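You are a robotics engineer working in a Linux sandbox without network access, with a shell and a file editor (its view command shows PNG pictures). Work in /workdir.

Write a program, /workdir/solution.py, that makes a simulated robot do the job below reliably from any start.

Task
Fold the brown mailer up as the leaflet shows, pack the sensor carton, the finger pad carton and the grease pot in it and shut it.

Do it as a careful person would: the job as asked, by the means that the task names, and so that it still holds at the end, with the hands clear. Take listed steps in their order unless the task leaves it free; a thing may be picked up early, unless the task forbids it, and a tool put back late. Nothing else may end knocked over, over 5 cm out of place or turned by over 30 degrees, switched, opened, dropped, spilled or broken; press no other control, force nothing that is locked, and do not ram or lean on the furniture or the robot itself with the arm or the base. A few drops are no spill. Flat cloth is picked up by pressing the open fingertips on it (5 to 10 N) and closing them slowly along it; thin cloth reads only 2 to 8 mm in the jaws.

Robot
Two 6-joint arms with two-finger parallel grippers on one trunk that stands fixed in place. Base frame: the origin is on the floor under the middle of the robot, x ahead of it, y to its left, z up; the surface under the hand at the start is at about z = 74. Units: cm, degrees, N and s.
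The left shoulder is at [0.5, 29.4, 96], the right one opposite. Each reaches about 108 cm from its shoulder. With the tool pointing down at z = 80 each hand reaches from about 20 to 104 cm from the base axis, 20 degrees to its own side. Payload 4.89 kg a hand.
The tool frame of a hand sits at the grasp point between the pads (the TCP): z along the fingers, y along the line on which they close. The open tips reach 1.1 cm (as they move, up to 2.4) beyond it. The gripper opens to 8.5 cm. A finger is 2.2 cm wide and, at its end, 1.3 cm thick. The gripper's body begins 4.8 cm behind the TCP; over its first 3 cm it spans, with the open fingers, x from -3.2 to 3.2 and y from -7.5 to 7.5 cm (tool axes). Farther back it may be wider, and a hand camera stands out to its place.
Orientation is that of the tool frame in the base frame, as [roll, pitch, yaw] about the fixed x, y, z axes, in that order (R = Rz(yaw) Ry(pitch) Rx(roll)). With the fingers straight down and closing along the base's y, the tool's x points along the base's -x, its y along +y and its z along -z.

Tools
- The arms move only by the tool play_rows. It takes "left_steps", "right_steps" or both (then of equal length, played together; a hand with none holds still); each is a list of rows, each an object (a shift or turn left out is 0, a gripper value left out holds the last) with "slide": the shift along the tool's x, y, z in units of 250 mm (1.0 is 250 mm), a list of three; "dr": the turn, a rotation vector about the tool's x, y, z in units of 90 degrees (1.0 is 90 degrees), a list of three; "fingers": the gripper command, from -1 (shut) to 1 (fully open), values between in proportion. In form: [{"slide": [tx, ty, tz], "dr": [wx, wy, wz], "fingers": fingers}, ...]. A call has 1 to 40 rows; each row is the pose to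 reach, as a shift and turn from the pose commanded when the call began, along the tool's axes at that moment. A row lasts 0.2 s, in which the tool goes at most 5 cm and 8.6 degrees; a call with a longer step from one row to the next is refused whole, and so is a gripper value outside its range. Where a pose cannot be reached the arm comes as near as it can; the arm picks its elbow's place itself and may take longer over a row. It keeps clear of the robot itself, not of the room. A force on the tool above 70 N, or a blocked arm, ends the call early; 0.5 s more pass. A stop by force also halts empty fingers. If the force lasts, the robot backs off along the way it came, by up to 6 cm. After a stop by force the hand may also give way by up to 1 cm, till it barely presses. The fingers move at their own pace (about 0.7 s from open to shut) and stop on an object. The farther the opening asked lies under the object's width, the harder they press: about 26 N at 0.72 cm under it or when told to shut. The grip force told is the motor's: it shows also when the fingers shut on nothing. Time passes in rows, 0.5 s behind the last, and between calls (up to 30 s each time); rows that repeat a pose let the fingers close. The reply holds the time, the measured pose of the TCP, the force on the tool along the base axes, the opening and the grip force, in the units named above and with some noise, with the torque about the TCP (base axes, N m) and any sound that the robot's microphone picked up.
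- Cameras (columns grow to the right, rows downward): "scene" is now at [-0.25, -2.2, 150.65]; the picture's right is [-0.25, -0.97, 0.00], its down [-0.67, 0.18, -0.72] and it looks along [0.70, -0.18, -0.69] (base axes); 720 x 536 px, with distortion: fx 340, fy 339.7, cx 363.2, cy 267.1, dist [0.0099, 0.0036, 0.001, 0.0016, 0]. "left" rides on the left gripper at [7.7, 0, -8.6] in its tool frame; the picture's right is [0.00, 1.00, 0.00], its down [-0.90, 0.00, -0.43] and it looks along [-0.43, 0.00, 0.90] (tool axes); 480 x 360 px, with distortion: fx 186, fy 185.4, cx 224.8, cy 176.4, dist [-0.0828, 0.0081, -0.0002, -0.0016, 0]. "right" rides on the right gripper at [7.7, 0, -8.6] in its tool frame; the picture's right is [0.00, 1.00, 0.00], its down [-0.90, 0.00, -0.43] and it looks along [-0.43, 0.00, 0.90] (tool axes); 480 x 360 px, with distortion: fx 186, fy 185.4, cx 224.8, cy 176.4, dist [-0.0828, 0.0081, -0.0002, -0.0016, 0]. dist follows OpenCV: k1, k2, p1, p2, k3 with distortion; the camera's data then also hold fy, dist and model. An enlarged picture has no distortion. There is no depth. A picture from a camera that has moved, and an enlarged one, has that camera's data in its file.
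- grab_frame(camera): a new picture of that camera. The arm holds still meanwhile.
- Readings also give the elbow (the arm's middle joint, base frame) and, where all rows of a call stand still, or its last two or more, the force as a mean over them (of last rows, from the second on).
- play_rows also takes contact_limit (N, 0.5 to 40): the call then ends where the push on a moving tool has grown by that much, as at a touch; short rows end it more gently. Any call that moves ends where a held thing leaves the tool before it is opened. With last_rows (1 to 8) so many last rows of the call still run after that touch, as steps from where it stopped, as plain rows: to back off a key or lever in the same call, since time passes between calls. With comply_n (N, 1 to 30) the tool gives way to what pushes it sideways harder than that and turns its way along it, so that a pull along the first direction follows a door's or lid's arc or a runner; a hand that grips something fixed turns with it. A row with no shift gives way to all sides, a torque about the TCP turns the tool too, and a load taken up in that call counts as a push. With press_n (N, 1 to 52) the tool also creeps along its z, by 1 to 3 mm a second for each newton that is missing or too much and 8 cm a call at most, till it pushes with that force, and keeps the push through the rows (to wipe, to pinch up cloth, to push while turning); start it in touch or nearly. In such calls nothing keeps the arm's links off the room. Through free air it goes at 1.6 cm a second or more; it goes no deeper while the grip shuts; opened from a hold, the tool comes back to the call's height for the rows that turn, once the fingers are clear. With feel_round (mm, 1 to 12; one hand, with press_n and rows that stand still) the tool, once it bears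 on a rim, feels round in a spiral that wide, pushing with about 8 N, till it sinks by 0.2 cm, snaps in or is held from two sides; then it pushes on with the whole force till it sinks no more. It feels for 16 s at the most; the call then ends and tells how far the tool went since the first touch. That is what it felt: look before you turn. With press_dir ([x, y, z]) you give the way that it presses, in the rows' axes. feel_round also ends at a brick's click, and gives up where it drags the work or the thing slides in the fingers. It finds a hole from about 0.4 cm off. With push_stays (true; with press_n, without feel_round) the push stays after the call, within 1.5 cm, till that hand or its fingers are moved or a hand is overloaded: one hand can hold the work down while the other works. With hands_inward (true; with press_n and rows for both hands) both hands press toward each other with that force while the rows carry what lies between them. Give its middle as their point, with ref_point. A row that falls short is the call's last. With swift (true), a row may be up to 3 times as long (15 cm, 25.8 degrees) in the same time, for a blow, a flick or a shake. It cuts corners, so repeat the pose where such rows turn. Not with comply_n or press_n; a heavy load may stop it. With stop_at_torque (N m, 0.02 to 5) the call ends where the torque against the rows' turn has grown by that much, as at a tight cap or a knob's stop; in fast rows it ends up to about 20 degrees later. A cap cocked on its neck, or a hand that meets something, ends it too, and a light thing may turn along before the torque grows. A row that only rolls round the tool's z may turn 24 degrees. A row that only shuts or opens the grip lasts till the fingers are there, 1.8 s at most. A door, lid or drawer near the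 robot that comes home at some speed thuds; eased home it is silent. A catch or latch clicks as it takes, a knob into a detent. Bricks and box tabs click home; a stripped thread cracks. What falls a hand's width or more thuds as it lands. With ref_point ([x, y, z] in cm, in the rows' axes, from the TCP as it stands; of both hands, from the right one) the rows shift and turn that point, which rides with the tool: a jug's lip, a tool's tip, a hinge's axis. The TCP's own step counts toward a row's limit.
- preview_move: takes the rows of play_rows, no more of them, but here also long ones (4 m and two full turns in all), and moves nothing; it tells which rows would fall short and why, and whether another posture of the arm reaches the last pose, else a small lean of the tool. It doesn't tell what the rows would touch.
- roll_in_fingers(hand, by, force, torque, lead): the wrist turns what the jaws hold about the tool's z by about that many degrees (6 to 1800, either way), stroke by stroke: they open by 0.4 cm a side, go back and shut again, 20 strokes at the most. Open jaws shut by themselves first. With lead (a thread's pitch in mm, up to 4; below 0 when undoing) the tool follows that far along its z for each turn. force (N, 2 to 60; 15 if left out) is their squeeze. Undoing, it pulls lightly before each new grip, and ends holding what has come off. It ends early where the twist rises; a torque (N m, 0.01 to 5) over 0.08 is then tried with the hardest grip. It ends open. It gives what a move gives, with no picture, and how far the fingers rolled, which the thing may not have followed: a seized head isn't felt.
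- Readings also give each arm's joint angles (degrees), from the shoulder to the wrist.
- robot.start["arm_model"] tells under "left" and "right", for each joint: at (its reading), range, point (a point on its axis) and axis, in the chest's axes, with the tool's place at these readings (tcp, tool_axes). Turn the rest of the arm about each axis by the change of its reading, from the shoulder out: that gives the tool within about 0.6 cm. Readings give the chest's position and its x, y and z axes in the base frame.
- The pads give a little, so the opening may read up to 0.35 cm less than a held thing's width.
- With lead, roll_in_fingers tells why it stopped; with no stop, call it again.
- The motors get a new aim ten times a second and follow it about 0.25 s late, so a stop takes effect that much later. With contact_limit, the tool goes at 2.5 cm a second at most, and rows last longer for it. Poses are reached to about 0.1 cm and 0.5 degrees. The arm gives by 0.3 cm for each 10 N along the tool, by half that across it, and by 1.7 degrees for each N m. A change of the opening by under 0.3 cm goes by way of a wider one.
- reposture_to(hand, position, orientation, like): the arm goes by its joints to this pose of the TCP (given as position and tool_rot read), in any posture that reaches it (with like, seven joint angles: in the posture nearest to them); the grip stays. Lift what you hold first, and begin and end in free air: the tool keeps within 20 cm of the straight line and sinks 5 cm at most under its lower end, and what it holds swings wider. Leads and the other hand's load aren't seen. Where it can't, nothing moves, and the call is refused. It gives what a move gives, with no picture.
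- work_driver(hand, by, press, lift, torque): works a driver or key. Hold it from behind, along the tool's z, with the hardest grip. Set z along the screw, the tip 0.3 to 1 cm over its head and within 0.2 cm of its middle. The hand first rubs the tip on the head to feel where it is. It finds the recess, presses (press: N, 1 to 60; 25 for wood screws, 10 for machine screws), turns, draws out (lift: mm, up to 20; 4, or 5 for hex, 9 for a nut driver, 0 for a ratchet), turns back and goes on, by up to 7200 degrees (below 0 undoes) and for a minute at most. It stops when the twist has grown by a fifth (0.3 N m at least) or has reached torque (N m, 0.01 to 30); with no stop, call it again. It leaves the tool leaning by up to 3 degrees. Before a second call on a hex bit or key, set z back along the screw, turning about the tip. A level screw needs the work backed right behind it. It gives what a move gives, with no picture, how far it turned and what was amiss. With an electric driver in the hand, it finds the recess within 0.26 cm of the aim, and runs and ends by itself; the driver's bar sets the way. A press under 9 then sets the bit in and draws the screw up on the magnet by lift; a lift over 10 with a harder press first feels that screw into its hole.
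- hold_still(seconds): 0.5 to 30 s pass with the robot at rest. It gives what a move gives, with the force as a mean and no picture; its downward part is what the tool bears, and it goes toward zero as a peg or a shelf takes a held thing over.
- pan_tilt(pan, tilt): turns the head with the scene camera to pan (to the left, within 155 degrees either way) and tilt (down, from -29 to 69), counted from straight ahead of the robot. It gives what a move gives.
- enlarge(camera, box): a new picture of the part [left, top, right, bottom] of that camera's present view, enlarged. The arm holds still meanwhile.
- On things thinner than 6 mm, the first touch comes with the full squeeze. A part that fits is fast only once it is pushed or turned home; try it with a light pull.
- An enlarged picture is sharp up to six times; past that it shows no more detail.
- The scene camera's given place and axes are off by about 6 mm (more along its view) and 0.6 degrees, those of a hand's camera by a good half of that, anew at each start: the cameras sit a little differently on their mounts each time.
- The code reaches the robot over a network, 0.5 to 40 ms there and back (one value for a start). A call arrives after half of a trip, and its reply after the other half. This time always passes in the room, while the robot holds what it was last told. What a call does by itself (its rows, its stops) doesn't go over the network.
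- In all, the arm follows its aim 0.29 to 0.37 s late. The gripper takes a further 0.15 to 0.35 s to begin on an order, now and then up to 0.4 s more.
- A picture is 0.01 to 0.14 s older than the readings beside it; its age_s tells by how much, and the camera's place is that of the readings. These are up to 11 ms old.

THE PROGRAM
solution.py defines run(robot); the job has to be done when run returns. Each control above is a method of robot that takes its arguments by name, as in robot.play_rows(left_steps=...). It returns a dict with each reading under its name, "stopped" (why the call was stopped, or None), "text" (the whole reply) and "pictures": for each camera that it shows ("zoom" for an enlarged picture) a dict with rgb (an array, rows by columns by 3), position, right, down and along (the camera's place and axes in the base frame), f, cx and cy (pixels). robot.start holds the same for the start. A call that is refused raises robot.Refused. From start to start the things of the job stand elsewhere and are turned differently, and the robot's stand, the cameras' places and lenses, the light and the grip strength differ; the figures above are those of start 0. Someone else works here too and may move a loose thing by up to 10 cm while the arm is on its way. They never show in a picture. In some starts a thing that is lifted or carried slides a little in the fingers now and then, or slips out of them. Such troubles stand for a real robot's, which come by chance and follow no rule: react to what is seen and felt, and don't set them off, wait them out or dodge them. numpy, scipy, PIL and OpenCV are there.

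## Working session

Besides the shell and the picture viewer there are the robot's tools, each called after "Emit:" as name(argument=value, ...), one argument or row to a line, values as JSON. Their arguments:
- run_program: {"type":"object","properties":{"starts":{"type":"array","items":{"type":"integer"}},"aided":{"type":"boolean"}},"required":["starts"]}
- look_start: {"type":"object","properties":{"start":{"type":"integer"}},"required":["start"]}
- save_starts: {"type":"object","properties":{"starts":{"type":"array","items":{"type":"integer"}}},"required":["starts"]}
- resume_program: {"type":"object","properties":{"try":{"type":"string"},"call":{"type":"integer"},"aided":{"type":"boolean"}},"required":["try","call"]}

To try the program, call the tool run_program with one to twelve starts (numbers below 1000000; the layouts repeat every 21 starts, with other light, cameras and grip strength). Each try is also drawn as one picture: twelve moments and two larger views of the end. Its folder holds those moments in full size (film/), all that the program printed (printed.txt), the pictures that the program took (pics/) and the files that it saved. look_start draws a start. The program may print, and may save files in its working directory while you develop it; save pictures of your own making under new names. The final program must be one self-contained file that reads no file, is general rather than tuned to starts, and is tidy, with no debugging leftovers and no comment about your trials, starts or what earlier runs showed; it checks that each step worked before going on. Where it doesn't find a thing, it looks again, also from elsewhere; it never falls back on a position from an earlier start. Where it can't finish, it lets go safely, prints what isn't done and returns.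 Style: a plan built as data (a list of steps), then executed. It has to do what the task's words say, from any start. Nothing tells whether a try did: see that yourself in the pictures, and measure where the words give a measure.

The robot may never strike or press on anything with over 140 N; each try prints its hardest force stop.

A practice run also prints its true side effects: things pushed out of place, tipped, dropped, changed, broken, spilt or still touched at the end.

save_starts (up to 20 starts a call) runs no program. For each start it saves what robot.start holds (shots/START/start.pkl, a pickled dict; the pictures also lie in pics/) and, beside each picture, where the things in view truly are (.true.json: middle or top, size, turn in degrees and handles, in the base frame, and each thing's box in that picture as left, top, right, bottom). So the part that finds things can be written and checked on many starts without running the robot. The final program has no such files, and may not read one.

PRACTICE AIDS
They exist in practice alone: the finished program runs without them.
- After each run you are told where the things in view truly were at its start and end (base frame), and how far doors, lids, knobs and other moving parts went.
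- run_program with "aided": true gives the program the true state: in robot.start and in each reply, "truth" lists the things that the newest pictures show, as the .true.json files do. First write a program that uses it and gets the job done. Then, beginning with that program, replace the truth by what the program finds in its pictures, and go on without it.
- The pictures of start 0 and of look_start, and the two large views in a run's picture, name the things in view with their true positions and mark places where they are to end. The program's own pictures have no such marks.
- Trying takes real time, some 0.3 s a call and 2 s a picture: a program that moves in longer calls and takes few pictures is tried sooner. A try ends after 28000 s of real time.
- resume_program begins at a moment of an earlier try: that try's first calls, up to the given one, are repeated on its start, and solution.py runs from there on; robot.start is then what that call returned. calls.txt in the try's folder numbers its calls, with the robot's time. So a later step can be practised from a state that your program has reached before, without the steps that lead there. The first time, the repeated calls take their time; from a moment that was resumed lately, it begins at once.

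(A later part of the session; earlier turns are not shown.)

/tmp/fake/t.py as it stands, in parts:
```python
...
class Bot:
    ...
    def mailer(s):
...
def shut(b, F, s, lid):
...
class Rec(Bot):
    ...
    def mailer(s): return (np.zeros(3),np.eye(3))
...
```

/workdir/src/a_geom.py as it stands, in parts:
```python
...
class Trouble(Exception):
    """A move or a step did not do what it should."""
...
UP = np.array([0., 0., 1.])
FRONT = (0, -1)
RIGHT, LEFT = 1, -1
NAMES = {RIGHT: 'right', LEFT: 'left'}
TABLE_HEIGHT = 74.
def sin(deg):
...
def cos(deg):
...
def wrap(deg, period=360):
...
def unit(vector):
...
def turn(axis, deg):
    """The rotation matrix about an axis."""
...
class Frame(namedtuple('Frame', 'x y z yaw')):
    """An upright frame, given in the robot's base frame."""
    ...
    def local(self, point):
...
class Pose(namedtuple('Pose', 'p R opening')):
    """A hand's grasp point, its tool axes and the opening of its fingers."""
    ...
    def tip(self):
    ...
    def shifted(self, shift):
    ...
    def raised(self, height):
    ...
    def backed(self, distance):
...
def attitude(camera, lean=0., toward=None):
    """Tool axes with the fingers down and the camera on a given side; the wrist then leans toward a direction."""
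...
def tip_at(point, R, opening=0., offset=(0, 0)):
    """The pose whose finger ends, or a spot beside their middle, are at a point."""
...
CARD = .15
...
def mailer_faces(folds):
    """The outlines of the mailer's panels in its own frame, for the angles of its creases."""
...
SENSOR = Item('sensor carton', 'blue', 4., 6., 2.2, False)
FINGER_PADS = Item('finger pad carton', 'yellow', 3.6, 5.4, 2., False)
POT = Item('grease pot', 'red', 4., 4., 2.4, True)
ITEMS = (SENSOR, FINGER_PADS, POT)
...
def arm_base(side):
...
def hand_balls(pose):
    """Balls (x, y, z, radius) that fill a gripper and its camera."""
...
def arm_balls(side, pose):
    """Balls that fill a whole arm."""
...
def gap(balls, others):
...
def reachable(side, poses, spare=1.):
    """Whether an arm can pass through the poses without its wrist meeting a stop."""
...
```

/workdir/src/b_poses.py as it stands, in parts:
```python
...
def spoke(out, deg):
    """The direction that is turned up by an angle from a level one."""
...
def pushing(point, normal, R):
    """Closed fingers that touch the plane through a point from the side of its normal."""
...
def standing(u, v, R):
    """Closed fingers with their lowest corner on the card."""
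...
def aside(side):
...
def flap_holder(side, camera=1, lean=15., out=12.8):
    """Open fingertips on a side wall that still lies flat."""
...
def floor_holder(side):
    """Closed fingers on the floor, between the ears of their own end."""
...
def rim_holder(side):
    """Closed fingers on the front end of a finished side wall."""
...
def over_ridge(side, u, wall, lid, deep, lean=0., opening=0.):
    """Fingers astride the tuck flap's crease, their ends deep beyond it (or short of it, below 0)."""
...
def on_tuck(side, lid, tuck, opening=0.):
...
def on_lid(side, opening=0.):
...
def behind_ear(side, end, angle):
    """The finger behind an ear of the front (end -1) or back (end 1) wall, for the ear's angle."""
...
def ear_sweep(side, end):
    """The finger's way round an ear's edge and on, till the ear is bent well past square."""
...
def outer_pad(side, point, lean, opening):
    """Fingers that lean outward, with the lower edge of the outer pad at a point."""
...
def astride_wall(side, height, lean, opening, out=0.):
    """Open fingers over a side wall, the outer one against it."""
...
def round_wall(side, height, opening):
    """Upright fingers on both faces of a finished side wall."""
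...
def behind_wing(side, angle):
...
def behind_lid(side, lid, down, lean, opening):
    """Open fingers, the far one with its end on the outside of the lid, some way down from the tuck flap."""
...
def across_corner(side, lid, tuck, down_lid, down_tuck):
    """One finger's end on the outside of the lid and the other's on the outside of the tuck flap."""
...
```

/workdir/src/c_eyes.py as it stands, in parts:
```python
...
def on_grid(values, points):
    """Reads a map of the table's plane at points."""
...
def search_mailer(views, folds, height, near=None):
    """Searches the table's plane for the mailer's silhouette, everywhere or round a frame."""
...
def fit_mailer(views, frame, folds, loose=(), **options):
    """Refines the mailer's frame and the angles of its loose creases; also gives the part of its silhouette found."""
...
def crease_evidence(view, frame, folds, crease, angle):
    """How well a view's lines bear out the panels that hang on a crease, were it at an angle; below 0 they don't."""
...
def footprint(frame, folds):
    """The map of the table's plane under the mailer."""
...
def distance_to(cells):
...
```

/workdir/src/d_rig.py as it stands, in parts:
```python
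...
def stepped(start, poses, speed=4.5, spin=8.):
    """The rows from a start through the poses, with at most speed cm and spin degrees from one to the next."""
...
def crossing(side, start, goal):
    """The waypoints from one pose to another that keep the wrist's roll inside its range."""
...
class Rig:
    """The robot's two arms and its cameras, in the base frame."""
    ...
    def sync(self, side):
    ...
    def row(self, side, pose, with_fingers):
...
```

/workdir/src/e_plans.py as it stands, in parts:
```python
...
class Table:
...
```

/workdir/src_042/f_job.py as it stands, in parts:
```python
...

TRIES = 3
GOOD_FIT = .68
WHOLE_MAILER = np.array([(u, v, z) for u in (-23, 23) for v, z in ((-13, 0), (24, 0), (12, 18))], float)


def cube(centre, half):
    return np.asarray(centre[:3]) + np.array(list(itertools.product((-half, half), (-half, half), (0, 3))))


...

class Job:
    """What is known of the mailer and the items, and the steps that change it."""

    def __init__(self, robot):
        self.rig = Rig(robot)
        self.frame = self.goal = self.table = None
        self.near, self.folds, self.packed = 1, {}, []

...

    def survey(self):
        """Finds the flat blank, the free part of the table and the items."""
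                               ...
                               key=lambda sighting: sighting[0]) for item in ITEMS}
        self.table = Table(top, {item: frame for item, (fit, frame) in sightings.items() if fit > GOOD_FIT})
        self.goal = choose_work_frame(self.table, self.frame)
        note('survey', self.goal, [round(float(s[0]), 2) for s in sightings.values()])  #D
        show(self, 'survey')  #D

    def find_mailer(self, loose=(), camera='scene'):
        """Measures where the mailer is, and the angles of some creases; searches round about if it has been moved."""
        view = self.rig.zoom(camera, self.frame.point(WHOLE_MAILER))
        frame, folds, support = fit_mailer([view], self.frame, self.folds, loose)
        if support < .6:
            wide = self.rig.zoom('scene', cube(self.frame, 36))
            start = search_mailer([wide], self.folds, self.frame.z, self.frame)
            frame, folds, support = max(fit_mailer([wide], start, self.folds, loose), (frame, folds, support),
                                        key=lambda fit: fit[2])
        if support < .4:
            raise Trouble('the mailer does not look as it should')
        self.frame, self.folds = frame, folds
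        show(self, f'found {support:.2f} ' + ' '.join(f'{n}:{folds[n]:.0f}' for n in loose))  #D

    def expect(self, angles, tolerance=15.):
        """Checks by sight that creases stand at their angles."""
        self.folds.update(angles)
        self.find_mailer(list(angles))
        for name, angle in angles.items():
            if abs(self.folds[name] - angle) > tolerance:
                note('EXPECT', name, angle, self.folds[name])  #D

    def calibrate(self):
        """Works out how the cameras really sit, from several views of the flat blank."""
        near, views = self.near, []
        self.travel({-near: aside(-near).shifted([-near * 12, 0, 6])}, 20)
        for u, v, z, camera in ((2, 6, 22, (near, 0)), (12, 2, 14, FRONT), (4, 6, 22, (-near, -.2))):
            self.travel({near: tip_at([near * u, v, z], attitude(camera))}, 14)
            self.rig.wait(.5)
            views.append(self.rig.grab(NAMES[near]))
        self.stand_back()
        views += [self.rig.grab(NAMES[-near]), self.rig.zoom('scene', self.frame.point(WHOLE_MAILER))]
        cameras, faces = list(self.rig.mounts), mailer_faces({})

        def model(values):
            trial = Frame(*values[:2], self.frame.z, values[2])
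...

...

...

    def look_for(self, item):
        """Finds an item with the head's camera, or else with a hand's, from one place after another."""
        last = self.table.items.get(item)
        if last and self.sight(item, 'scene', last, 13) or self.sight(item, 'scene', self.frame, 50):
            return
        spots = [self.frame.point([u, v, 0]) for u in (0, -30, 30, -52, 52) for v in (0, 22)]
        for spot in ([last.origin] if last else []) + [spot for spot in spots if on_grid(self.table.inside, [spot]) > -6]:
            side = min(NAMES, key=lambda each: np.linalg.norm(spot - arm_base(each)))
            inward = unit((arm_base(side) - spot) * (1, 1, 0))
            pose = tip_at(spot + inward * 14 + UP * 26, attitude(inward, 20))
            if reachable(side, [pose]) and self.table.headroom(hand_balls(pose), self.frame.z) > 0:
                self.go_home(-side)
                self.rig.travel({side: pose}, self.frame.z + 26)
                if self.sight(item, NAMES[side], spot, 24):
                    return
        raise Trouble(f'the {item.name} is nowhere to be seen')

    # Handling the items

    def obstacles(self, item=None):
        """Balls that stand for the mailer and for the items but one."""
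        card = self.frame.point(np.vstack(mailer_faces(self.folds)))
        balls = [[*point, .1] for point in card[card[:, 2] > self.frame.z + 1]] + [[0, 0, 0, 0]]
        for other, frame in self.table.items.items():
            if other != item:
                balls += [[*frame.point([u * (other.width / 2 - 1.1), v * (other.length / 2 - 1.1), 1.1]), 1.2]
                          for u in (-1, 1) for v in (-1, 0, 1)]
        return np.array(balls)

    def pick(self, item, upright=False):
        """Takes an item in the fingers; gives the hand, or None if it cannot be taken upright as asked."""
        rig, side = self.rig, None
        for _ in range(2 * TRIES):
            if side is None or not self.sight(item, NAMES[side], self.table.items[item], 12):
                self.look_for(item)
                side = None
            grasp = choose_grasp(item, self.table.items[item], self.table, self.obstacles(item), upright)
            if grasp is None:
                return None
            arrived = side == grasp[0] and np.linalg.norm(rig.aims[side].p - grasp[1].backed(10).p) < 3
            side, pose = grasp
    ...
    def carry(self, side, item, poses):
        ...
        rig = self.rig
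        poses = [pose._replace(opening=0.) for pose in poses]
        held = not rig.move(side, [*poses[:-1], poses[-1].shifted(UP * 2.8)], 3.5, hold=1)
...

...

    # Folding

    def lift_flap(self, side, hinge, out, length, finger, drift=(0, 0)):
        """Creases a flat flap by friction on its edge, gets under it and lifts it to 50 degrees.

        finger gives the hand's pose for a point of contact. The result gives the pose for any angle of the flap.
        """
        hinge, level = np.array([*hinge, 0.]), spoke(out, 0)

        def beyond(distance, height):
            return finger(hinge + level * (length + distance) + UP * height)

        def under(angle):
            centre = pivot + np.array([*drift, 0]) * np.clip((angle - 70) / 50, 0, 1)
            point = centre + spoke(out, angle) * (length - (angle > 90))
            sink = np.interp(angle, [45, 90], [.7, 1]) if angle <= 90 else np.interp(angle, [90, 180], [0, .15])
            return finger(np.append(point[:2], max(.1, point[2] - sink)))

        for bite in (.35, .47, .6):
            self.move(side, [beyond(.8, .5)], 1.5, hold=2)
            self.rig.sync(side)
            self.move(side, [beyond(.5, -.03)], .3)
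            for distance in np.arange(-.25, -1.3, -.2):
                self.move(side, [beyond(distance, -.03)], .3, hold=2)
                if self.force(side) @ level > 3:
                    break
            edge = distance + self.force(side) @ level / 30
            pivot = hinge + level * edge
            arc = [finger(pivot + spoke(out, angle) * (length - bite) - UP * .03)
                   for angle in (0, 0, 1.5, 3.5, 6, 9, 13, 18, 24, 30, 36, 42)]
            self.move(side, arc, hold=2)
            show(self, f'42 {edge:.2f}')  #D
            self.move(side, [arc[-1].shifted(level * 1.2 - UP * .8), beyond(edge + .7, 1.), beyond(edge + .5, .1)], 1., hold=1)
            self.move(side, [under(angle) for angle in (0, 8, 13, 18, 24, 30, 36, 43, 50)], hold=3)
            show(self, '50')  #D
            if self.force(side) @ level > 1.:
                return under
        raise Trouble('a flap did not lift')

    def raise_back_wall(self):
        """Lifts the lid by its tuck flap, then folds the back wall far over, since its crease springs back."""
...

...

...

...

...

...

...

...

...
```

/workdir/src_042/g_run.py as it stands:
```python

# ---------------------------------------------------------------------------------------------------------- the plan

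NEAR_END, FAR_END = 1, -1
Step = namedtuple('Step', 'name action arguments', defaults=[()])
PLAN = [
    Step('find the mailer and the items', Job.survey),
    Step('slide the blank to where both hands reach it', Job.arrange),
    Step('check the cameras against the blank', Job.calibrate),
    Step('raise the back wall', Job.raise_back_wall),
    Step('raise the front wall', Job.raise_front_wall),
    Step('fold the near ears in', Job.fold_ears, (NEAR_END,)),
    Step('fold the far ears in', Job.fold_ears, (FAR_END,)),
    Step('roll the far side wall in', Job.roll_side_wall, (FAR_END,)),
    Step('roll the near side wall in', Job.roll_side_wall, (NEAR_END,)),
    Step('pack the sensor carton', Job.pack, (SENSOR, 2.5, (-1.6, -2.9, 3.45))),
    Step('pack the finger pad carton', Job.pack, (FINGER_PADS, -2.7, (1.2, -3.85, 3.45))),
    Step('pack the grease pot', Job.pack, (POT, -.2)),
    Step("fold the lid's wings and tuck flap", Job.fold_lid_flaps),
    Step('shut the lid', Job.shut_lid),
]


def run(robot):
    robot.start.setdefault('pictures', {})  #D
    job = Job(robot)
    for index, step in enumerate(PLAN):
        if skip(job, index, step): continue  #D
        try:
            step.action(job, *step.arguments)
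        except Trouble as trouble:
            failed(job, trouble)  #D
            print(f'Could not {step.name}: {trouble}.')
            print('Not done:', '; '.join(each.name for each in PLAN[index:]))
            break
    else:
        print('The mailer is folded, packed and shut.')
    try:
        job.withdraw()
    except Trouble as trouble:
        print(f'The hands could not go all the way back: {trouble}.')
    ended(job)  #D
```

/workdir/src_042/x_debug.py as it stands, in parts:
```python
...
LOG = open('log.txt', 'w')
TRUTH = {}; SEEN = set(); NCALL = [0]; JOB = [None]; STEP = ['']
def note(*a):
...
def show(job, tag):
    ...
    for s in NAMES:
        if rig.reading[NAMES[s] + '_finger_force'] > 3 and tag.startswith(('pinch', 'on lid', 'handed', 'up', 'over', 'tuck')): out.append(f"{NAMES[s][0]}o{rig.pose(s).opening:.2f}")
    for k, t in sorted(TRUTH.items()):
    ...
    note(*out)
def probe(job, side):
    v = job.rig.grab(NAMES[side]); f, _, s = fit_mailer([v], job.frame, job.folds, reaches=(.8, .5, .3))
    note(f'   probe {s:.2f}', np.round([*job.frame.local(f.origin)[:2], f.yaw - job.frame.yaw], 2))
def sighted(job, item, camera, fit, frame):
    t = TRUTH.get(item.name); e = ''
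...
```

```bash
cd /workdir && python3 - <<'EOF'
from sub import sub
s=open('src/f_job.py').read()
def between(a,b,new):
    global s
    i=s.index(a); j=s.index(b,i) if b else len(s); s=s[:i]+new+s[j:]
between("TRIES = 3","def cube(",'''TRIES = 3
GOOD_FIT = .68
WHOLE_MAILER = np.array([(u, v, z) for u in (-23, 23) for v, z in ((-13, 0), (24, 0), (12, 18))], float)
LID_STANDING = {'back wall': 88, 'lid': -38, 'tuck flap': 20}


''')
between("class Job:","    def survey(self):",'''def is_inside(place):
    """Whether a point of the mailer's frame lies over its floor."""
    return abs(place[0]) < 8 and abs(place[1]) < 4.6


class Job:
    """What is known of the mailer and the items, and the steps that change it."""

    def __init__(self, robot):
        self.rig = Rig(robot)
        self.frame = self.goal = self.table = None
        self.near, self.folds, self.attempt = RIGHT, {}, 0

    # Moves in the mailer's frame

    def move(self, side, poses, speed=4.5, spin=8., hold=0):
        stopped = self.rig.move(side, [self.frame.place(pose) for pose in poses], speed, spin, hold)
        if stopped:
            raise Trouble(stopped)

    def travel(self, goals, height):
        self.rig.travel({side: self.frame.place(pose) for side, pose in goals.items()}, self.frame.z + height)

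    def force(self, side):
        return self.rig.force(side) @ self.frame.axes

    def pinch(self, side, poses, speed=4.5, hold=3):
        """Moves through poses that shut the fingers on the card."""
        self.move(side, poses, speed, hold=hold)
        show(self, 'pinched')  #D
        if not self.rig.is_gripping(side):
            raise Trouble('the fingers missed the card')

    def hold_down(self, side, pose, height, force=42., preload=(0, 0, 0)):
        """Leaves a hand pressing on the card, and makes sure that the mailer is still where it was."""
        if not self.rig.is_pressing(side):
            self.travel({side: pose.shifted(UP * 1.3)}, height)
            self.rig.touch(side)
        self.rig.press(side, force, self.frame.axes @ preload)
        frame, _, support = fit_mailer([self.rig.grab(NAMES[side])], self.frame, self.folds, reaches=(.8, .5, .3))
        show(self, f'held {support:.2f} {math.dist(frame[:2], self.frame[:2]):.2f}')  #D
        if support < .45 or math.dist(frame[:2], self.frame[:2]) > 1.2:
            raise Trouble('the mailer has been moved')

    def let_go(self):
        for side in NAMES:
            if self.rig.is_pressing(side):
                self.rig.let_go(side)

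    def stand_back(self, height=9.):
        self.let_go()
        self.travel({side: aside(side) for side in NAMES}, height)

    def go_home(self, *sides):
        goals = {side: home(side, TABLE_HEIGHT) for side in sides}
        away = {side: goal for side, goal in goals.items() if np.linalg.norm(self.rig.aims[side].p - goal.p) > 1}
        if away:
            self.rig.travel(away, TABLE_HEIGHT + 22)

    def withdraw(self):
        """Sets down and lets go of what the fingers hold, and takes both hands up and away."""
        rig = self.rig
        for side in NAMES:
            rig.sync(side)
            if rig.is_gripping(side):
                if rig.pose(side).opening > 2:
                    rig.move(side, [rig.aims[side].shifted(UP * (TABLE_HEIGHT - rig.aims[side].tip[2]))], .5,
                             contact_limit=4.)
                rig.move(side, [rig.aims[side]._replace(opening=min(rig.pose(side).opening + 1.5, 8.5))], hold=4)
        for side in sorted(NAMES, key=rig.is_pressing):
            if rig.aims[side].tip[2] < TABLE_HEIGHT + 18:
                rig.move(side, [rig.aims[side].backed(5)], 1.)
        self.go_home(*NAMES)

    def recover(self, creases):
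        """Gets ready for another go at a step: looks afresh at the mailer and at the step's creases."""
        self.withdraw()
        if self.table is None:
            return
        self.find_mailer()
        for crease in creases:
            evidence = self.evidence(crease)
            self.folds[crease] = max(evidence, key=evidence.get)
        self.find_mailer(list(creases))
        if all(abs(angle) < 15 for angle in self.folds.values()):
            self.arrange()
        self.stand_back(20)

    # Looking

''')
between("        self.table = Table(top, {item: frame for","    def calibrate(self):",'''        self.table = Table(top, {item: frame for item, (fit, frame) in sightings.items() if fit > GOOD_FIT})
        for item in ITEMS:
            if item not in self.table.items:
                self.look_for(item)
                self.table = Table(top, self.table.items)
        self.goal = choose_work_frame(self.table, self.frame)
        note('survey', self.goal, [round(float(s[0]), 2) for s in sightings.values()])  #D
        show(self, 'survey')  #D

    def find_mailer(self, loose=(), camera='scene'):
        """Measures where the mailer is, and the angles of some creases; searches round about if it has been moved."""
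        self.view = self.rig.zoom(camera, self.frame.point(WHOLE_MAILER))
        frame, folds, support = fit_mailer([self.view], self.frame, self.folds, loose)
        if support < .6:
            wide = self.rig.zoom('scene', cube(self.frame, 36))
            start = search_mailer([wide], self.folds, self.frame.z, self.frame)
            frame, folds, support = max(fit_mailer([wide], start, self.folds, loose), (frame, folds, support),
                                        key=lambda fit: fit[2])
        if support < .4:
            raise Trouble('the mailer does not look as it should')
        self.frame, self.folds = frame, folds
        show(self, f'found {support:.2f} ' + ' '.join(f'{folds[n]:.0f}' for n in loose))  #D

    def evidence(self, crease):
        """How well the last view of the mailer bears out each angle of a crease."""
        return {angle: crease_evidence(self.view, self.frame, self.folds, crease, angle) for angle in range(-50, 121, 5)}

    def expect(self, angles):
        """Checks by sight that creases stand at their angles."""
        self.folds.update(angles)
        self.find_mailer(list(angles))
        for crease, wanted in angles.items():
            evidence = self.evidence(crease)
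            scores = {angle: score - .4 * (abs(angle - wanted) > 18) for angle, score in evidence.items()}
            best = max(scores, key=scores.get)
            note(f'   ex {crease} {max(evidence, key=evidence.get)} ' + '%.1f/%.1f' % tuple(max(s for a, s in evidence.items() if (abs(a - wanted) > 18) == far) for far in (False, True)))  #D
            if abs(best - wanted) > 18:
                self.folds[crease] = best
                raise Trouble(f'the {crease} stands at {best} degrees')

''')
s=s.replace("self.frame = self.goal = self.table = None","self.frame = self.goal = self.table = self.view = None")
between("    def look_for(self, item):","    # Folding",'''    def look_for(self, item):
        """Finds an item with the head's camera, or else with a hand's, from one place after another."""
        last = self.table.items.get(item)
        self.go_home(*NAMES)
        if last and self.sight(item, 'scene', last, 15) or self.sight(item, 'scene', self.frame, 55):
            return
        spots = [self.frame.point([u, v, 0]) for u in (0, -30, 30, -52, 52) for v in (0, 22)]
        spots = [spot for spot in spots if on_grid(self.table.inside, [spot]) > -6]
        for spot in [last.origin, *spots] if last else spots:
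            side = min(NAMES, key=lambda each: np.linalg.norm(spot - arm_base(each)))
            inward = unit((arm_base(side) - spot) * (1, 1, 0))
            pose = tip_at(spot + inward * 14 + UP * 26, attitude(inward, 20))
            if reachable(side, [pose]) and self.table.headroom(hand_balls(pose), self.frame.z) > 0:
                self.go_home(-side)
                self.rig.travel({side: pose}, self.frame.z + 26)
                if self.sight(item, NAMES[side], spot, 24):
                    return
        raise Trouble(f'the {item.name} is nowhere to be seen')

    def locate(self, item, side):
        """Looks for an item with the camera of a hand that is over it, and then everywhere; gives if it was there."""
        there = self.sight(item, NAMES[side], self.table.items[item], 12)
        if not there:
            self.look_for(item)
        return there

    def place_of(self, item):
        return self.frame.local(self.table.items[item].origin)

    # Handling the items

    def obstacles(self, item=None, frame=None, folds=None):
        """Balls that stand for the raised parts of the mailer and, if an item is named, for the other items."""
        card = np.vstack(mailer_faces(folds or self.folds))
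        balls = [[*point, .1] for point in (frame or self.frame).point(card[card[:, 2] > 1])] + [[0, 0, 0, 0]]
        for other, place in self.table.items.items():
            if item not in (None, other):
                balls += [[*place.point([u * (other.width / 2 - 1.1), v * (other.length / 2 - 1.1), 1.1]), 1.2]
                          for u in (-1, 1) for v in (-1, 0, 1)]
        return np.array(balls)

    def pick(self, item, upright=False):
        """Takes an item in the fingers; gives the hand, or None if no hand can take it."""
        rig, watching = self.rig, None
        for _ in range(4 * TRIES):
            grasp = choose_grasp(item, self.table.items[item], self.table, self.obstacles(item), upright)
            if grasp is None:
                return None
            side, pose = grasp
            above = pose.backed(10)
            if side != watching or np.linalg.norm(rig.aims[side].p - above.p) > 3:
                self.go_home(-side)
                rig.travel({side: above._replace(opening=8.5)}, self.frame.z + 19)
            else:
                rig.move(side, [above, pose.backed(3.2)], 3., hold=1)
                if not rig.move(side, [pose], .5, contact_limit=6.):
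                    rig.move(side, [pose._replace(opening=0.)], hold=6)
                    show(self, f'gripped {rig.pose(side).opening:.2f}')  #D
                    if rig.pose(side).opening > item.width - .6:
                        return side
                rig.move(side, [rig.aims[side]._replace(opening=pose.opening)], hold=4)
                rig.move(side, [above], 3., hold=2)
            watching = side if self.locate(item, side) else None
        raise Trouble(f'the {item.name} could not be gripped')

    def carry(self, side, item, poses):
        """Carries the held item through poses, sets it down at the last, and looks where it has ended up."""
        rig, frame = self.rig, self.table.items[item]
        poses, grip = [pose._replace(opening=0.) for pose in poses], frame.local(rig.aims[side].p)
        lost = rig.move(side, [*poses[:-1], poses[-1].shifted(UP * 2.8)], 3.5, hold=1, carrying=True)
        if not lost and rig.pose(side).opening > 1.5:
            rig.move(side, [poses[-1]], .4, hold=1, carrying=True, contact_limit=4.)
            show(self, f'set down {rig.pose(side).opening:.2f} {rig.aims[side].p[2] - poses[-1].p[2]:.2f}')  #D
        else:
            print(f'The {item.name} has slipped from the fingers.')
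            note('SLIP', item.name)  #D
        hand = rig.aims[side]._replace(opening=max(rig.pose(side).opening, item.width) + .8)
        rig.move(side, [hand], hold=5)
        above = hand.raised(self.frame.z + 13)
        rig.move(side, [hand.raised(self.frame.z + 8), above._replace(opening=8.5)], 3., hold=3)
        self.table.items[item] = Frame(*hand.p[:2], frame.z, frame.yaw)
        self.locate(item, side)

    def clear_way(self, side, start, end, lift, detours=()):
        """A low way for a hand with an item that keeps clear of the mailer and of what else stands on the table."""
        card, ways = self.obstacles(), []
        for height, via in [(lift, [])] + [(lift, [pose]) for pose in detours] + [(12., []), (19., [])]:
            corners = [pose.shifted(UP * height) for pose in (start, *via, end)]
            way = corners[:1] + [pose for a, b in zip(corners, corners[1:]) for pose in crossing(side, a, b)]
            rows = stepped(start, way + [end], 3.)
            balls = [np.vstack([arm_balls(side, row), [*row.tip + UP * 2.6, 3.4]]) for row in rows]
            if reachable(side, rows, .2) and all(gap(each, card) > 0 for each in balls):
                headroom = min(self.table.headroom(each[-1:], self.frame.z) for each in balls[len(balls) // 4:])
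                ways.append((min(headroom, 0.), way + [end]))
        return max(ways, key=lambda each: each[0])[1] if ways else None

    def park(self, item, taken):
        """Sets an item down away from the taken cells, where it can be picked up with an upright hand."""
        side = self.pick(item)
        if side is None:
            raise Trouble(f'the {item.name} is out of reach')
        start, frame = self.rig.aims[side], self.table.items[item]
        spot = np.append(choose_parking(item, self.table, side, taken), frame.z)
        for spin in (0, 30, -30, 60, -60, 90, -90):
            R = turn(UP, spin)
            way = self.clear_way(side, start, Pose(spot + R @ (start.p - frame.origin), R @ start.R, 0.), 4.)
            if way:
                self.carry(side, item, way)
                return
        raise Trouble(f'there is no way to move the {item.name}')

    def arrange(self):
        """Moves the items that are in the way or hard to get at, and slides the blank to where it will be folded."""
        awkward = {item for item, frame in self.table.items.items()
                   if not choose_grasp(item, frame, self.table, self.obstacles(item, self.goal, LID_STANDING), True)}
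        for _ in range(4 * TRIES):
            there = math.dist(self.frame[:2], self.goal[:2]) < 1.2 and abs(wrap(self.frame.yaw - self.goal.yaw)) < 3
            path, side, pose = ([self.frame], None, None) if there else choose_slide(self.table, self.frame, self.goal)
            taken = distance_to(footprint(self.goal, {})) < 4.5
            taken |= np.any([footprint(frame, {}) for frame in path], 0)
            to_move = [item for item, frame in self.table.items.items()
                       if item in awkward or on_grid(distance_to(taken), [frame]) < 4]
            if to_move:
                self.park(to_move[0], taken)
                awkward.discard(to_move[0])
            elif there:
                return
            else:
                self.slide(side, pose, path)
        raise Trouble('the blank does not stay where it can be folded')

    def slide(self, side, pose, path):
        """Drags the blank along a path of frames under the fingertips, unless it has been moved meanwhile."""
        rig, planned = self.rig, self.frame
        self.go_home(-side)
        self.travel({side: pose.raised(14)}, 20)
        self.find_mailer(camera=NAMES[side])
        if math.dist(planned[:2], self.frame[:2]) > 2.5 or abs(wrap(planned.yaw - self.frame.yaw)) > 5:
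            return
        self.move(side, [pose.shifted(UP * 1.2)], 3., hold=1)
        rig.touch(side)
        options = rig.pressing(side, 20.)
        rig.move(side, [rig.aims[side]], hold=3, **options)
        depth = rig.aims[side].p[2] - self.frame.place(pose).p[2]
        rig.move(side, [frame.place(pose).shifted(UP * depth) for frame in path], 1.2, 5., hold=1, **options)
        self.frame = min(path, key=lambda frame: np.linalg.norm(frame.point(pose.p) - rig.aims[side].p))
        rig.let_go(side)
        show(self, 'slid')  #D
        self.move(side, [pose.raised(20)], hold=2)
        self.find_mailer(camera=NAMES[side])

''')
s=s.replace("poses, grip = [pose._replace(opening=0.) for pose in poses], frame.local(rig.aims[side].p)","poses = [pose._replace(opening=0.) for pose in poses]")
between("    # Folding",None,'''    # Folding

    def feel_edge(self, side, level, beyond):
        """Skims a finger over the table toward a flat flap's edge; gives how far out of place that is, or None.

        beyond gives the hand's pose for a distance beyond the edge and a height.
        """
        self.move(side, [beyond(.9, .5)], 1.5, hold=2)
        self.rig.sync(side)
        height = .03
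        for distance in (.7, .45, *np.arange(-.25, -1.3, -.2)):
            self.move(side, [beyond(distance, height)], .3, hold=2)
            force = self.force(side)
            clearance = self.rig.pose(side).p[2] - self.frame.place(beyond(0, 0)).p[2]
            feel.append(f'{clearance:.2f}/{force[2]:.0f}')  #D
            if distance < 0 and force @ level > 3:
                return distance + force @ level / 30
            height = max(-.25, height + (force[2] / 40 if force[2] > 1.5 else .02 - clearance))
        return None

    def lift_flap(self, side, hinge, out, length, finger, drift=(0, 0)):
        """Creases a flat flap by friction on its edge, gets under it and lifts it to 50 degrees.

        finger gives the hand's pose for a point of contact. The result gives the pose for any angle of the flap.
        """
        hinge, level = np.array([*hinge, 0.]), spoke(out, 0)

        def beyond(distance, height):
            return finger(hinge + level * (length + distance) + UP * height)

        def under(angle):
            centre = pivot + np.array([*drift, 0]) * np.clip((angle - 70) / 50, 0, 1)
            point = centre + spoke(out, angle) * (length - (angle > 90))
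            sink = np.interp(angle, [45, 90], [.7, 1]) if angle <= 90 else np.interp(angle, [90, 180], [0, .15])
            return finger(np.append(point[:2], max(.12, point[2] - sink)))

        edge = self.feel_edge(side, level, beyond)
        note('   feel', *feel); feel.clear()  #D
        pivot, creased = hinge + level * (edge or 0.), edge is None
        if not creased:
            radius = length - .35 - .12 * self.attempt
            arc = [finger(pivot + spoke(out, angle) * radius - UP * .03)
                   for angle in (0, 0, 1.5, 3.5, 6, 9, 13, 18, 24, 30, 36, 42)]
            self.move(side, arc, hold=2)
            show(self, f'42 {edge:.2f}')  #D
            creased = self.force(side) @ spoke(out, 42) > 2.5
            self.move(side, [arc[-1].shifted(level * 1.2 - UP * .8), beyond(edge + .7, 1.), beyond(edge + .5, .15)], 1.,
                      hold=1)
        self.move(side, [under(angle) for angle in (0, 8, 13, 18, 24, 30, 36, 43, 50)], hold=3)
        show(self, '50')  #D
        if not creased and self.force(side) @ level < 1:
            raise Trouble('the flap did not lift')
        return under

    def take_lid(self, side, u, grip):
        """Pinches the tuck flap, stands the lid upright by it, and slides the fingers down to a grip on the lid."""
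        wall = self.folds.get('back wall', 0.)
        lid = wall + self.folds.get('lid', 0.)
        lean = 90 - lid - self.folds['tuck flap']

        def on_flap(part, opening=0., short=1.4):
            angles = wall + (86 - wall) * part, lid + (92 - lid) * part + 12 * sin(180 * part)
            return over_ridge(side, u, *angles, -short, lean * (1 - part), opening)

        above = on_flap(0, 7., 6.5)
        self.travel({side: above}, above.tip[2] + 1)
        self.move(side, [on_flap(0, 7.)], 1.5, hold=1)
        self.pinch(side, [on_flap(0, opening) for opening in (5, 3, 1.5, 0)])
        self.move(side, [on_flap(part) for part in np.linspace(0, 1, 11)], 1.8, hold=1)
        self.move(side, [on_flap(1, .9)], hold=2)
        self.move(side, [grip._replace(opening=.9)], .8, 5., hold=1)
        self.pinch(side, [grip])

    def raise_back_wall(self):
        """Lifts the lid by its tuck flap, then folds the back wall far over, since its crease springs back."""
        side = self.near

        def finger(point):
            return pushing(point, (0, 1, 0), attitude(FRONT))

        def lid(wall, angle, opening=0.):
            return over_ridge(side, 1., wall, angle, 1.5, 90. - angle, opening)

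        flat = self.folds.get('back wall', 0.) < 15
        self.travel({side: finger(np.array([side, 26., 2.])) if flat else aside(side)}, 12)
        self.hold_down(-side, standing(-side * 4.5, -3, attitude(FRONT, 35, [-side * .7, -1])), 9, preload=(0, -4, 0))
        if flat:
            under = self.lift_flap(side, (side, 20.25), (0, 1), 4.85, finger)
            self.move(side, [under(angle) for angle in [*range(58, 135, 8), 135]], .8, hold=3)
            self.move(side, [under(110), under(85), under(60)], 1.8)
            self.folds.update({'back wall': 0., 'lid': 0., 'tuck flap': 90.})
        self.take_lid(side, 1., lid(90, 90))
        over = ((95, 85), (105, 80), (120, 78), (135, 80), (148, 84), (157, 87), (165, 89))
        self.move(side, [lid(*angles) for angles in over], .8, hold=2)
        self.rig.wait(8)
        show(self, 'over')  #D
        self.move(side, [lid(*angles) for angles in ((150, 85), (130, 77), (112, 70), (98, 64))], 1.2)
        self.move(side, [lid(98, 64, 4.)], hold=3)
        self.move(side, [lid(98, 64, 4.).backed(8)], 1.5)
        self.folds.update(LID_STANDING)
        self.let_go()
        self.travel({side: aside(side)}, 22)
        self.stand_back()

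    def raise_front_wall(self):
        side = self.near

        def finger(point):
            return pushing(point, (0, -1, 0), attitude(FRONT))

        self.travel({side: finger(np.array([side * 2.6, -11.2, 2.])).shifted([side * 5, 0, 0])}, 9)
        self.hold_down(-side, standing(-side * 3.5, 2.7, attitude(FRONT, 33, [-side, -.15])), 9, preload=(0, 4, 0))
        under = self.lift_flap(side, (side * 2.6, -5.1), FRONT, 5.2, finger, (side * 4, 0))
        self.move(side, [under(angle) for angle in [*range(58, 157, 8), 157]], .8, hold=3)
        self.rig.wait(7)
        show(self, 'over')  #D
        self.move(side, [under(angle) for angle in (150, 130, 110, 90, 70)] + [under(70).raised(8)], 1.5)
        self.stand_back()

    def fold_ears(self, side):
        """Bends both ears at one end far inward, so that they spring back to square."""
        self.hold_down(-side, flap_holder(-side), 8)
        for end in (1, -1):
            sweep, back = ear_sweep(side, end), behind_ear(side, end, 125)
            self.travel({side: sweep[0]}, 8)
            self.move(side, sweep[1:], 1.2, hold=2)
            self.rig.wait(4)
            show(self, 'ear over')  #D
            self.move(side, [behind_ear(side, end, 145), back, back.raised(7.5)], 1.2, hold=2)
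        self.stand_back()

    def crease_side_wall(self, side):
        """Raises a side wall by its inner half and breaks the two creases of its top."""
        rig, out = self.rig, (side, 0)

        def finger(point):
            return outer_pad(side, point, 5, 5.)

        def on_inner(outer, inner, along=5.6, opening=0., up=.35):
            point = np.array([side * 9.08, -.5, CARD / 2]) + along * spoke(out, outer) + up * spoke(out, inner)
            return outer_pad(side, point, 90 - inner, opening)

        self.hold_down(-side, floor_holder(-side), 8, preload=(side * 4, 0, 0))
        self.travel({side: finger(np.array([side * 20.6, -2.5, 2.]))}, 9)
        self.lift_flap(side, (side * 14.52, -2.5), out, 5.33, finger)
        self.move(side, [on_inner(0, 58, 5.7, 5, 3.6), on_inner(0, 66, 5.7, 4, 2.8)], .8, hold=1)
        self.pinch(side, [on_inner(0, 66, 5.6, 3, 1.8)] + [on_inner(0, 66, 5.5, opening, 1.2) for opening in (2, 1, 0)],
                   .8, 4)
        up = ((15, 72), (30, 82), (45, 90), (60, 96), (75, 101), (86, 104))
        self.move(side, [on_inner(*angles) for angles in up], .8, hold=2)
        rig.wait(5)
        show(self, 'up')  #D
        self.pinch(side, [on_inner(outer, 106) for outer in (72, 58, 44)], .8, 1)
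        touched = None
        for along in np.arange(5.4, 3.7, -.2):
            self.move(side, [on_inner(44, 106, along)], .5, hold=2)
            push, at = self.force(side) @ spoke(out, 44), self.frame.local(rig.pose(side).p) @ spoke(out, 44)
            if touched is None and push > 4:
                touched = at
            if push > 35 or touched is not None and touched - at > .6:
                break
        if touched is None:
            raise Trouble('the side wall gave no resistance')
        rig.wait(4)
        show(self, f'compressed {along:.1f}')  #D
        self.move(side, [on_inner(47, 106, 5.2), on_inner(47, 106, 5.2, 3)], .5, hold=3)
        self.move(side, [on_inner(47, 106, 5.2, 3, 7)], 2., hold=1)
        self.folds.update({f'{NAMES[side]} outer wall': 45, f'{NAMES[side]} wall top': 58, f'{NAMES[side]} inner wall': -8})
        show(self, 'off')  #D

    def lock_side_wall(self, side):
        """Rolls a creased side wall over the ears between the fingers and works its tab into the floor's slot.

        The tab rides on the floor till it drops in, so the fingers rise as they shut and then draw the wall down.
        """
        rig = self.rig
        self.hold_down(-side, floor_holder(-side), 8, 22.)
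        clicks = rig.clicks
        for _ in range(TRIES):
            self.travel({side: astride_wall(side, 3.4, 45, 4.5, 9)}, 11)
            self.move(side, [astride_wall(side, 3.4, 45, 4.5)], .8, hold=2)
            show(self, 'V')  #D
            for stage in ((3.2, 30, 4.3), (3., 15, 4.), (2.2, 0, 3.6), (1.2, 0, 3.2), (1., 0, 2.2)):
                self.move(side, [astride_wall(side, *stage)], .6, 5., hold=1)
            show(self, 'astride')  #D
            closing = [astride_wall(side, 1.3, 0, 1.6), astride_wall(side, 1.6, 0, 1.1), round_wall(side, 1.9, .7),
                       round_wall(side, 2.2, 0.)]
            self.move(side, closing, .15, hold=3)
            show(self, f'shut o{rig.pose(side).opening:.2f}')  #D
            if rig.clicks == clicks:
                self.move(side, [round_wall(side, 1.2, 0.)], .15, hold=2)
                show(self, f'down o{rig.pose(side).opening:.2f}')  #D
            self.move(side, [round_wall(side, 2., 3.)], .3, hold=3)
            self.move(side, [round_wall(side, 7., 3.)], 2.)
            show(self, 'open')  #D
            if rig.clicks == clicks:
                self.move(side, [tip_at([side * 8.2, 0, 6.4], attitude(FRONT))], hold=4)
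                self.move(side, [tip_at([side * 8.2, 0, 4.75], attitude(FRONT))], .2, hold=3)
                show(self, 'top')  #D
            if rig.clicks > clicks:
                self.folds.update({f'{NAMES[side]} wall top': 90, f'{NAMES[side]} inner wall': 90})
                self.stand_back()
                return
        raise Trouble("the side wall's tab did not click home")

    # Packing

    def pack(self, item, u):
        """Puts an item on the mailer's floor at u."""
        for _ in range(3 * TRIES):
            place = self.place_of(item)
            show(self, f'at {np.round(place[:2], 1)}')  #D
            if math.dist(place[:2], (u, .4)) < 1.5:
                return
            side = self.pick(item, upright=True)
            if side is None and is_inside(self.place_of(item)):
                return
            if side is None:
                self.park(item, distance_to(footprint(self.frame, self.folds)) < 4)
                continue
            start = self.rig.aims[side]
            rise, round_end = start.p[2] - self.frame.z + CARD + .05, math.copysign(22, self.place_of(item)[0])
            end, before, corner = (self.frame.place(Pose(np.array([*spot, rise]), attitude(FRONT), 0.))
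                                   for spot in ((u, .4), (u, -11), (round_end, -9)))
            way = [start.shifted(UP * 6.6), None] if is_inside(self.place_of(item)) else (
                self.clear_way(side, start, before, 6.6, [corner]))
            if way is None:
                raise Trouble(f'there is no way to carry the {item.name}')
            self.carry(side, item, way[:-1] + [end.shifted(UP * 6.6), end])
        raise Trouble(f'the {item.name} does not stay in the mailer')

    def push_aside(self, item, end):
        """Pushes a packed carton toward an end of the mailer, short of where the lid's wing comes down."""
        side = min(NAMES, key=lambda each: np.linalg.norm(self.rig.aims[each].p - self.frame.origin))

        def finger(u, v, z):
            return tip_at([end * u, v, z], attitude(FRONT))

        self.travel({side: finger(2, 1, 13)._replace(opening=8.5)}, 13)
        for _ in range(TRIES):
            self.sight(item, NAMES[side], self.frame, 10)
            (u, v, _), askew = self.place_of(item), self.table.items[item].yaw - self.frame.yaw
            half = (item.width * abs(cos(askew)) + item.length * abs(sin(askew))) / 2
            show(self, f'aside {u:.1f} {v:.1f} {half:.1f}')  #D
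            if end * u + half > 6.7:
                return
            entry, v = end * u - half - 2.1, np.clip(v, -1.5, 1.5)
            self.move(side, [finger(entry, v, 9)], hold=4)
            self.move(side, [finger(entry, v, 3.2)], 2.5, hold=1)
            if not self.rig.move(side, [self.frame.place(finger(entry, v, 1.15))], .5, contact_limit=4.):
                self.move(side, [finger(7.5 - 2 * half - 1.3, v, 1.15)], .5, hold=2)
                self.move(side, [finger(7.5 - 2 * half - 1.9, v, 1.4)], .5)
            self.rig.move(side, [self.rig.aims[side].raised(self.frame.z + 9)], 3.)
            self.move(side, [finger(2, 1, 13)._replace(opening=8.5)], hold=3)
        raise Trouble(f'the {item.name} does not slide aside')

    def check_packing(self):
        """Makes sure that all the items lie in the mailer."""
        self.travel({self.near: tip_at([0, 1, 14], attitude(FRONT), 8.5), -self.near: aside(-self.near)}, 14)
        for item in ITEMS:
            self.sight(item, NAMES[self.near], self.frame, 14)
            if not is_inside(self.place_of(item)):
                raise Trouble(f'the {item.name} is not in the mailer')
        self.stand_back(14)

    # Shutting

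    def hold_rim(self):
        self.hold_down(-self.near, rim_holder(-self.near), 9, 22.)

    def hand_over(self, side):
        """This hand takes the upright lid from the other one."""
        ready = on_lid(side, 3.)
        self.move(side, [ready.backed(8).shifted([side * 6, 0, 0]), ready.backed(7.5), ready], 2., hold=1)
        self.pinch(side, [on_lid(side)], hold=4)
        self.move(-side, [on_lid(-side, 3.)], hold=3)
        self.move(-side, [on_lid(-side, 3.).backed(7.5), on_lid(-side).backed(8).shifted([-side * 10, 0, 0])], 2.)

    def bend_wing(self, side):
        first, last = behind_wing(side, 0), behind_wing(side, 75)
        self.rig.move(side, [self.rig.aims[side].raised(self.frame.z + 10)], 3.)
        self.move(side, [first.shifted([side * du, dv, dz]) for du, dv, dz in ((5, -3, 2), (3.5, 1, 0), (0, 1, 0))], 3.,
                  hold=1)
        self.move(side, [behind_wing(side, angle) for angle in [*range(0, 136, 15), 147]], .8, hold=1)
        self.rig.wait(8)
        show(self, 'wing over')  #D
        self.move(side, [behind_wing(side, angle) for angle in (135, 115, 95)] + [last, last.shifted([side * 6, -2, 2])],
                  1.5, hold=1)

    def fold_lid_flaps(self):
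        """Holds the lid upright with one hand while the other bends a wing, then bends the tuck flap."""
        side = self.near
        self.find_mailer(['lid', 'tuck flap'])
        self.hold_rim()
        self.take_lid(side, 3., on_lid(side))
        self.let_go()
        for each in (-side, side):
            self.bend_wing(each)
            self.hand_over(each)
        self.folds.update({'lid': 0, 'tuck flap': 0, 'left lid wing': 88, 'right lid wing': 88})
        self.hold_rim()
        self.move(side, [on_lid(side, .9)], hold=2)
        self.move(side, [on_tuck(side, 90, 0, .9)], .8, 5., hold=1)
        self.pinch(side, [on_tuck(side, 90, 0)])
        self.move(side, [on_tuck(side, 90 - 5 * k, 12 * k) for k in range(1, 11)], 1.5, hold=1)
        self.rig.wait(6)
        show(self, 'tuck over')  #D
        self.move(side, [on_tuck(side, 40 + 6 * k, 120 - 10 * k) for k in range(1, 6)], 1.5, hold=1)
        self.move(side, [on_tuck(side, 70, 70, 4.)], hold=3)
        self.move(side, [on_tuck(side, 70, 70, 4.).backed(6.2)], 1.5, hold=1)
        self.travel({side: aside(side)}, 22)

    def shut_lid(self):
        """Swings the lid down, squeezes the tuck flap so that it passes inside the front wall, and presses it home."""
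        side, start = self.near, min(self.folds['back wall'] + self.folds['lid'], 140)

        def behind(lid, opening=8.4):
            return behind_lid(side, lid, np.interp(lid, [60, 110], [1.2, 3.]),
                              np.interp(lid, [110, 125, 143], [-5, -12, -20]), opening)

        def ease(poses, speed, spin, hold):
            self.move(side, poses, speed, spin, hold)
            show(self, 'shutting')  #D
            if np.linalg.norm(self.force(side)) > 12:
                raise Trouble('the lid has caught on something')

        self.hold_rim()
        self.travel({side: behind(start).shifted(spoke((0, 1), start - 90) * 1.5)}, 22)
        ease([behind(lid) for lid in np.linspace(start, max(start, 125), 9)], 1.5, 8., 1)
        ease([behind(143)], 1., 8., 1)
        ease([behind(143, opening) for opening in (7.5, 6.5, 5.7, 5.2)], 1., 8., 3)
        for lid, tuck, down in ((143, 64, 3.2), (143, 80, 2.9), (143, 98, 2.6), (144, 116, 2.3), (152, 116, 2.2),
                                (160, 114, 1.9)):
            ease([across_corner(side, lid, tuck, 3., down)], .4, 4., 2)
        ease([behind_lid(side, 163, 3., 20, 4.5)], .4, 4., 2)
        for lid, lean in ((168, 5), (175, -8), (180, -10)):
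            ease([behind_lid(side, lid, 2.5, lean, 4.5)], .5, 5., 2)
        self.rig.wait(8)
        self.rig.let_go(side)
        self.folds['tuck flap'] = 90
        self.stand_back(12)
''')
open('src/f_job.py','w').write(s)
open('src/g_run.py','w').write('''

# ---------------------------------------------------------------------------------------------------------- the plan

Step = namedtuple('Step', 'name action arguments creases', defaults=[(), {}])
PLAN = [
    Step('find the mailer and the items', Job.survey),
    Step('slide the blank to where both hands reach it', Job.arrange),
    Step('check the cameras against the blank', Job.calibrate),
    Step('raise the back wall', Job.raise_back_wall, (), {'back wall': 88, 'lid': -38}),
    Step('raise the front wall', Job.raise_front_wall, (), {'front wall': 90}),
    Step('fold the right ears in', Job.fold_ears, (RIGHT,), {'right front ear': 90, 'right back ear': 90}),
    Step('fold the left ears in', Job.fold_ears, (LEFT,), {'left front ear': 90, 'left back ear': 90}),
    Step('raise and crease the left side wall', Job.crease_side_wall, (LEFT,)),
    Step('lock the left side wall', Job.lock_side_wall, (LEFT,), {'left outer wall': 90}),
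    Step('raise and crease the right side wall', Job.crease_side_wall, (RIGHT,)),
    Step('lock the right side wall', Job.lock_side_wall, (RIGHT,), {'right outer wall': 90}),
    Step('pack the sensor carton', Job.pack, (SENSOR, 2.5)),
    Step('push the sensor carton to the right', Job.push_aside, (SENSOR, RIGHT)),
    Step('pack the finger pad carton', Job.pack, (FINGER_PADS, -2.7)),
    Step('push the finger pad carton to the left', Job.push_aside, (FINGER_PADS, LEFT)),
    Step('pack the grease pot', Job.pack, (POT, -.2)),
    Step('see that all is packed', Job.check_packing),
    Step("fold the lid's wings and tuck flap", Job.fold_lid_flaps, (),
         {'lid': -22, 'tuck flap': 64, 'left lid wing': 88, 'right lid wing': 88}),
    Step('shut the lid', Job.shut_lid, (), {'lid': 90}),
]


def perform(job, step):
    """Does a step and checks its creases, with a fresh look and another go after trouble; gives whether it worked."""
    for job.attempt in range(TRIES):
        try:
            if job.attempt:
                job.recover(step.creases)
            step.action(job, *step.arguments)
            if step.creases:
                job.expect(step.creases)
            return True
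        except Trouble as trouble:
            failed(job, trouble)  #D
            print(f'Trying to {step.name}: {trouble}.')
    return False


def run(robot):
    robot.start.setdefault('pictures', {})  #D
    job = Job(robot)
    for index, step in enumerate(PLAN):
        if skip(job, index, step): continue  #D
        if not perform(job, step):
            print('Not done:', '; '.join(each.name for each in PLAN[index:]))
            break
    else:
        print('The mailer is folded, packed and shut.')
    try:
        job.withdraw()
    except Trouble as trouble:
        print(f'The hands could not go all the way back: {trouble}.')
    ended(job)  #D
''')
sub('x_debug.py',"TRUTH = {};","feel = []; TRUTH = {};",
"""def probe(job, side):
    v = job.rig.grab(NAMES[side]); f, _, s = fit_mailer([v], job.frame, job.folds, reaches=(.8, .5, .3))
    note(f'   probe {s:.2f}', np.round([*job.frame.local(f.origin)[:2], f.yaw - job.frame.yaw], 2))
""","",
"tag.startswith(('pinch', 'on lid', 'handed', 'up', 'over', 'tuck')): out","tag.startswith('pinch') and rig.pose(s).opening > .05: out")
EOF
./build; cat dev/fake.py | head -60
```

```text
1866 lines
"""dry run of solution.py against a robot that merely follows"""
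import sys,json,glob,pickle,numpy as np,os,importlib.util
from scipy.spatial.transform import Rotation as Rot
s=sys.argv[1]
class Fake:
    class Refused(Exception): pass
    def __init__(me):
        me.start=pickle.load(open(f'/workdir/shots/{s}/start.pkl','rb')); T={}
        for f in glob.glob(f'/workdir/shots/{s}/pics/*.true.json'):
            for t in json.load(open(f))['things']: T[t['name']]=t
        me.start['truth']=list(T.values()); 
        if len(sys.argv)>2:
            x,y,a=map(float,sys.argv[2:5]); me.start['truth']=[dict(name='brown mailer',centre=[x,y,74.1],yaw=a,tilt=0)]
        me.r=dict(me.start); me.r['text']='t:'
        me.r['pictures']=dict(me.r['pictures'],zoom=me.r['pictures']['scene'])
    def play_rows(me,**k):
        me.r=dict(me.r)
        for h in ('left','right'):
            rows=k.get(h+'_steps')
            if not rows: continue
            assert len(rows)<=40
            p=np.array(me.r[h+'_position']); R=Rot.from_euler('xyz',me.r[h+'_tool_rot'],degrees=True)
            a=np.zeros(3); Q=Rot.identity()
            for row in rows:
                q=Rot.from_rotvec(np.array(row['dr'])*np.pi/2)
                assert np.linalg.norm(np.array(row['slide'])-a)*25<=5.001,'long'; assert (Q.inv()*q).magnitude()<=np.radians(8.601),('turn',np.degrees((Q.inv()*q).magnitude()))
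                a=np.array(row['slide']); Q=q
                if 'fingers' in row: me.r[h+'_opening']=(row['fingers']+1)*4.25
            me.r[h+'_position']=(p+R.apply(a*25)).tolist(); me.r[h+'_tool_rot']=(R*Q).as_euler('xyz',degrees=True).tolist()
        me.r['t']+=.5+.2*len(k.get('left_steps') or k['right_steps'])
        return me.r
    def __getattr__(me,n): return lambda **k: me.r
os.makedirs('/tmp/fake',exist_ok=True); os.chdir('/tmp/fake')
spec=importlib.util.spec_from_file_location('sol','/workdir/solution.py'); m=importlib.util.module_from_spec(spec); spec.loader.exec_module(m)
m.run(Fake()); print('dry run ok'); os.system('grep CHECK /tmp/fake/log.txt')
```

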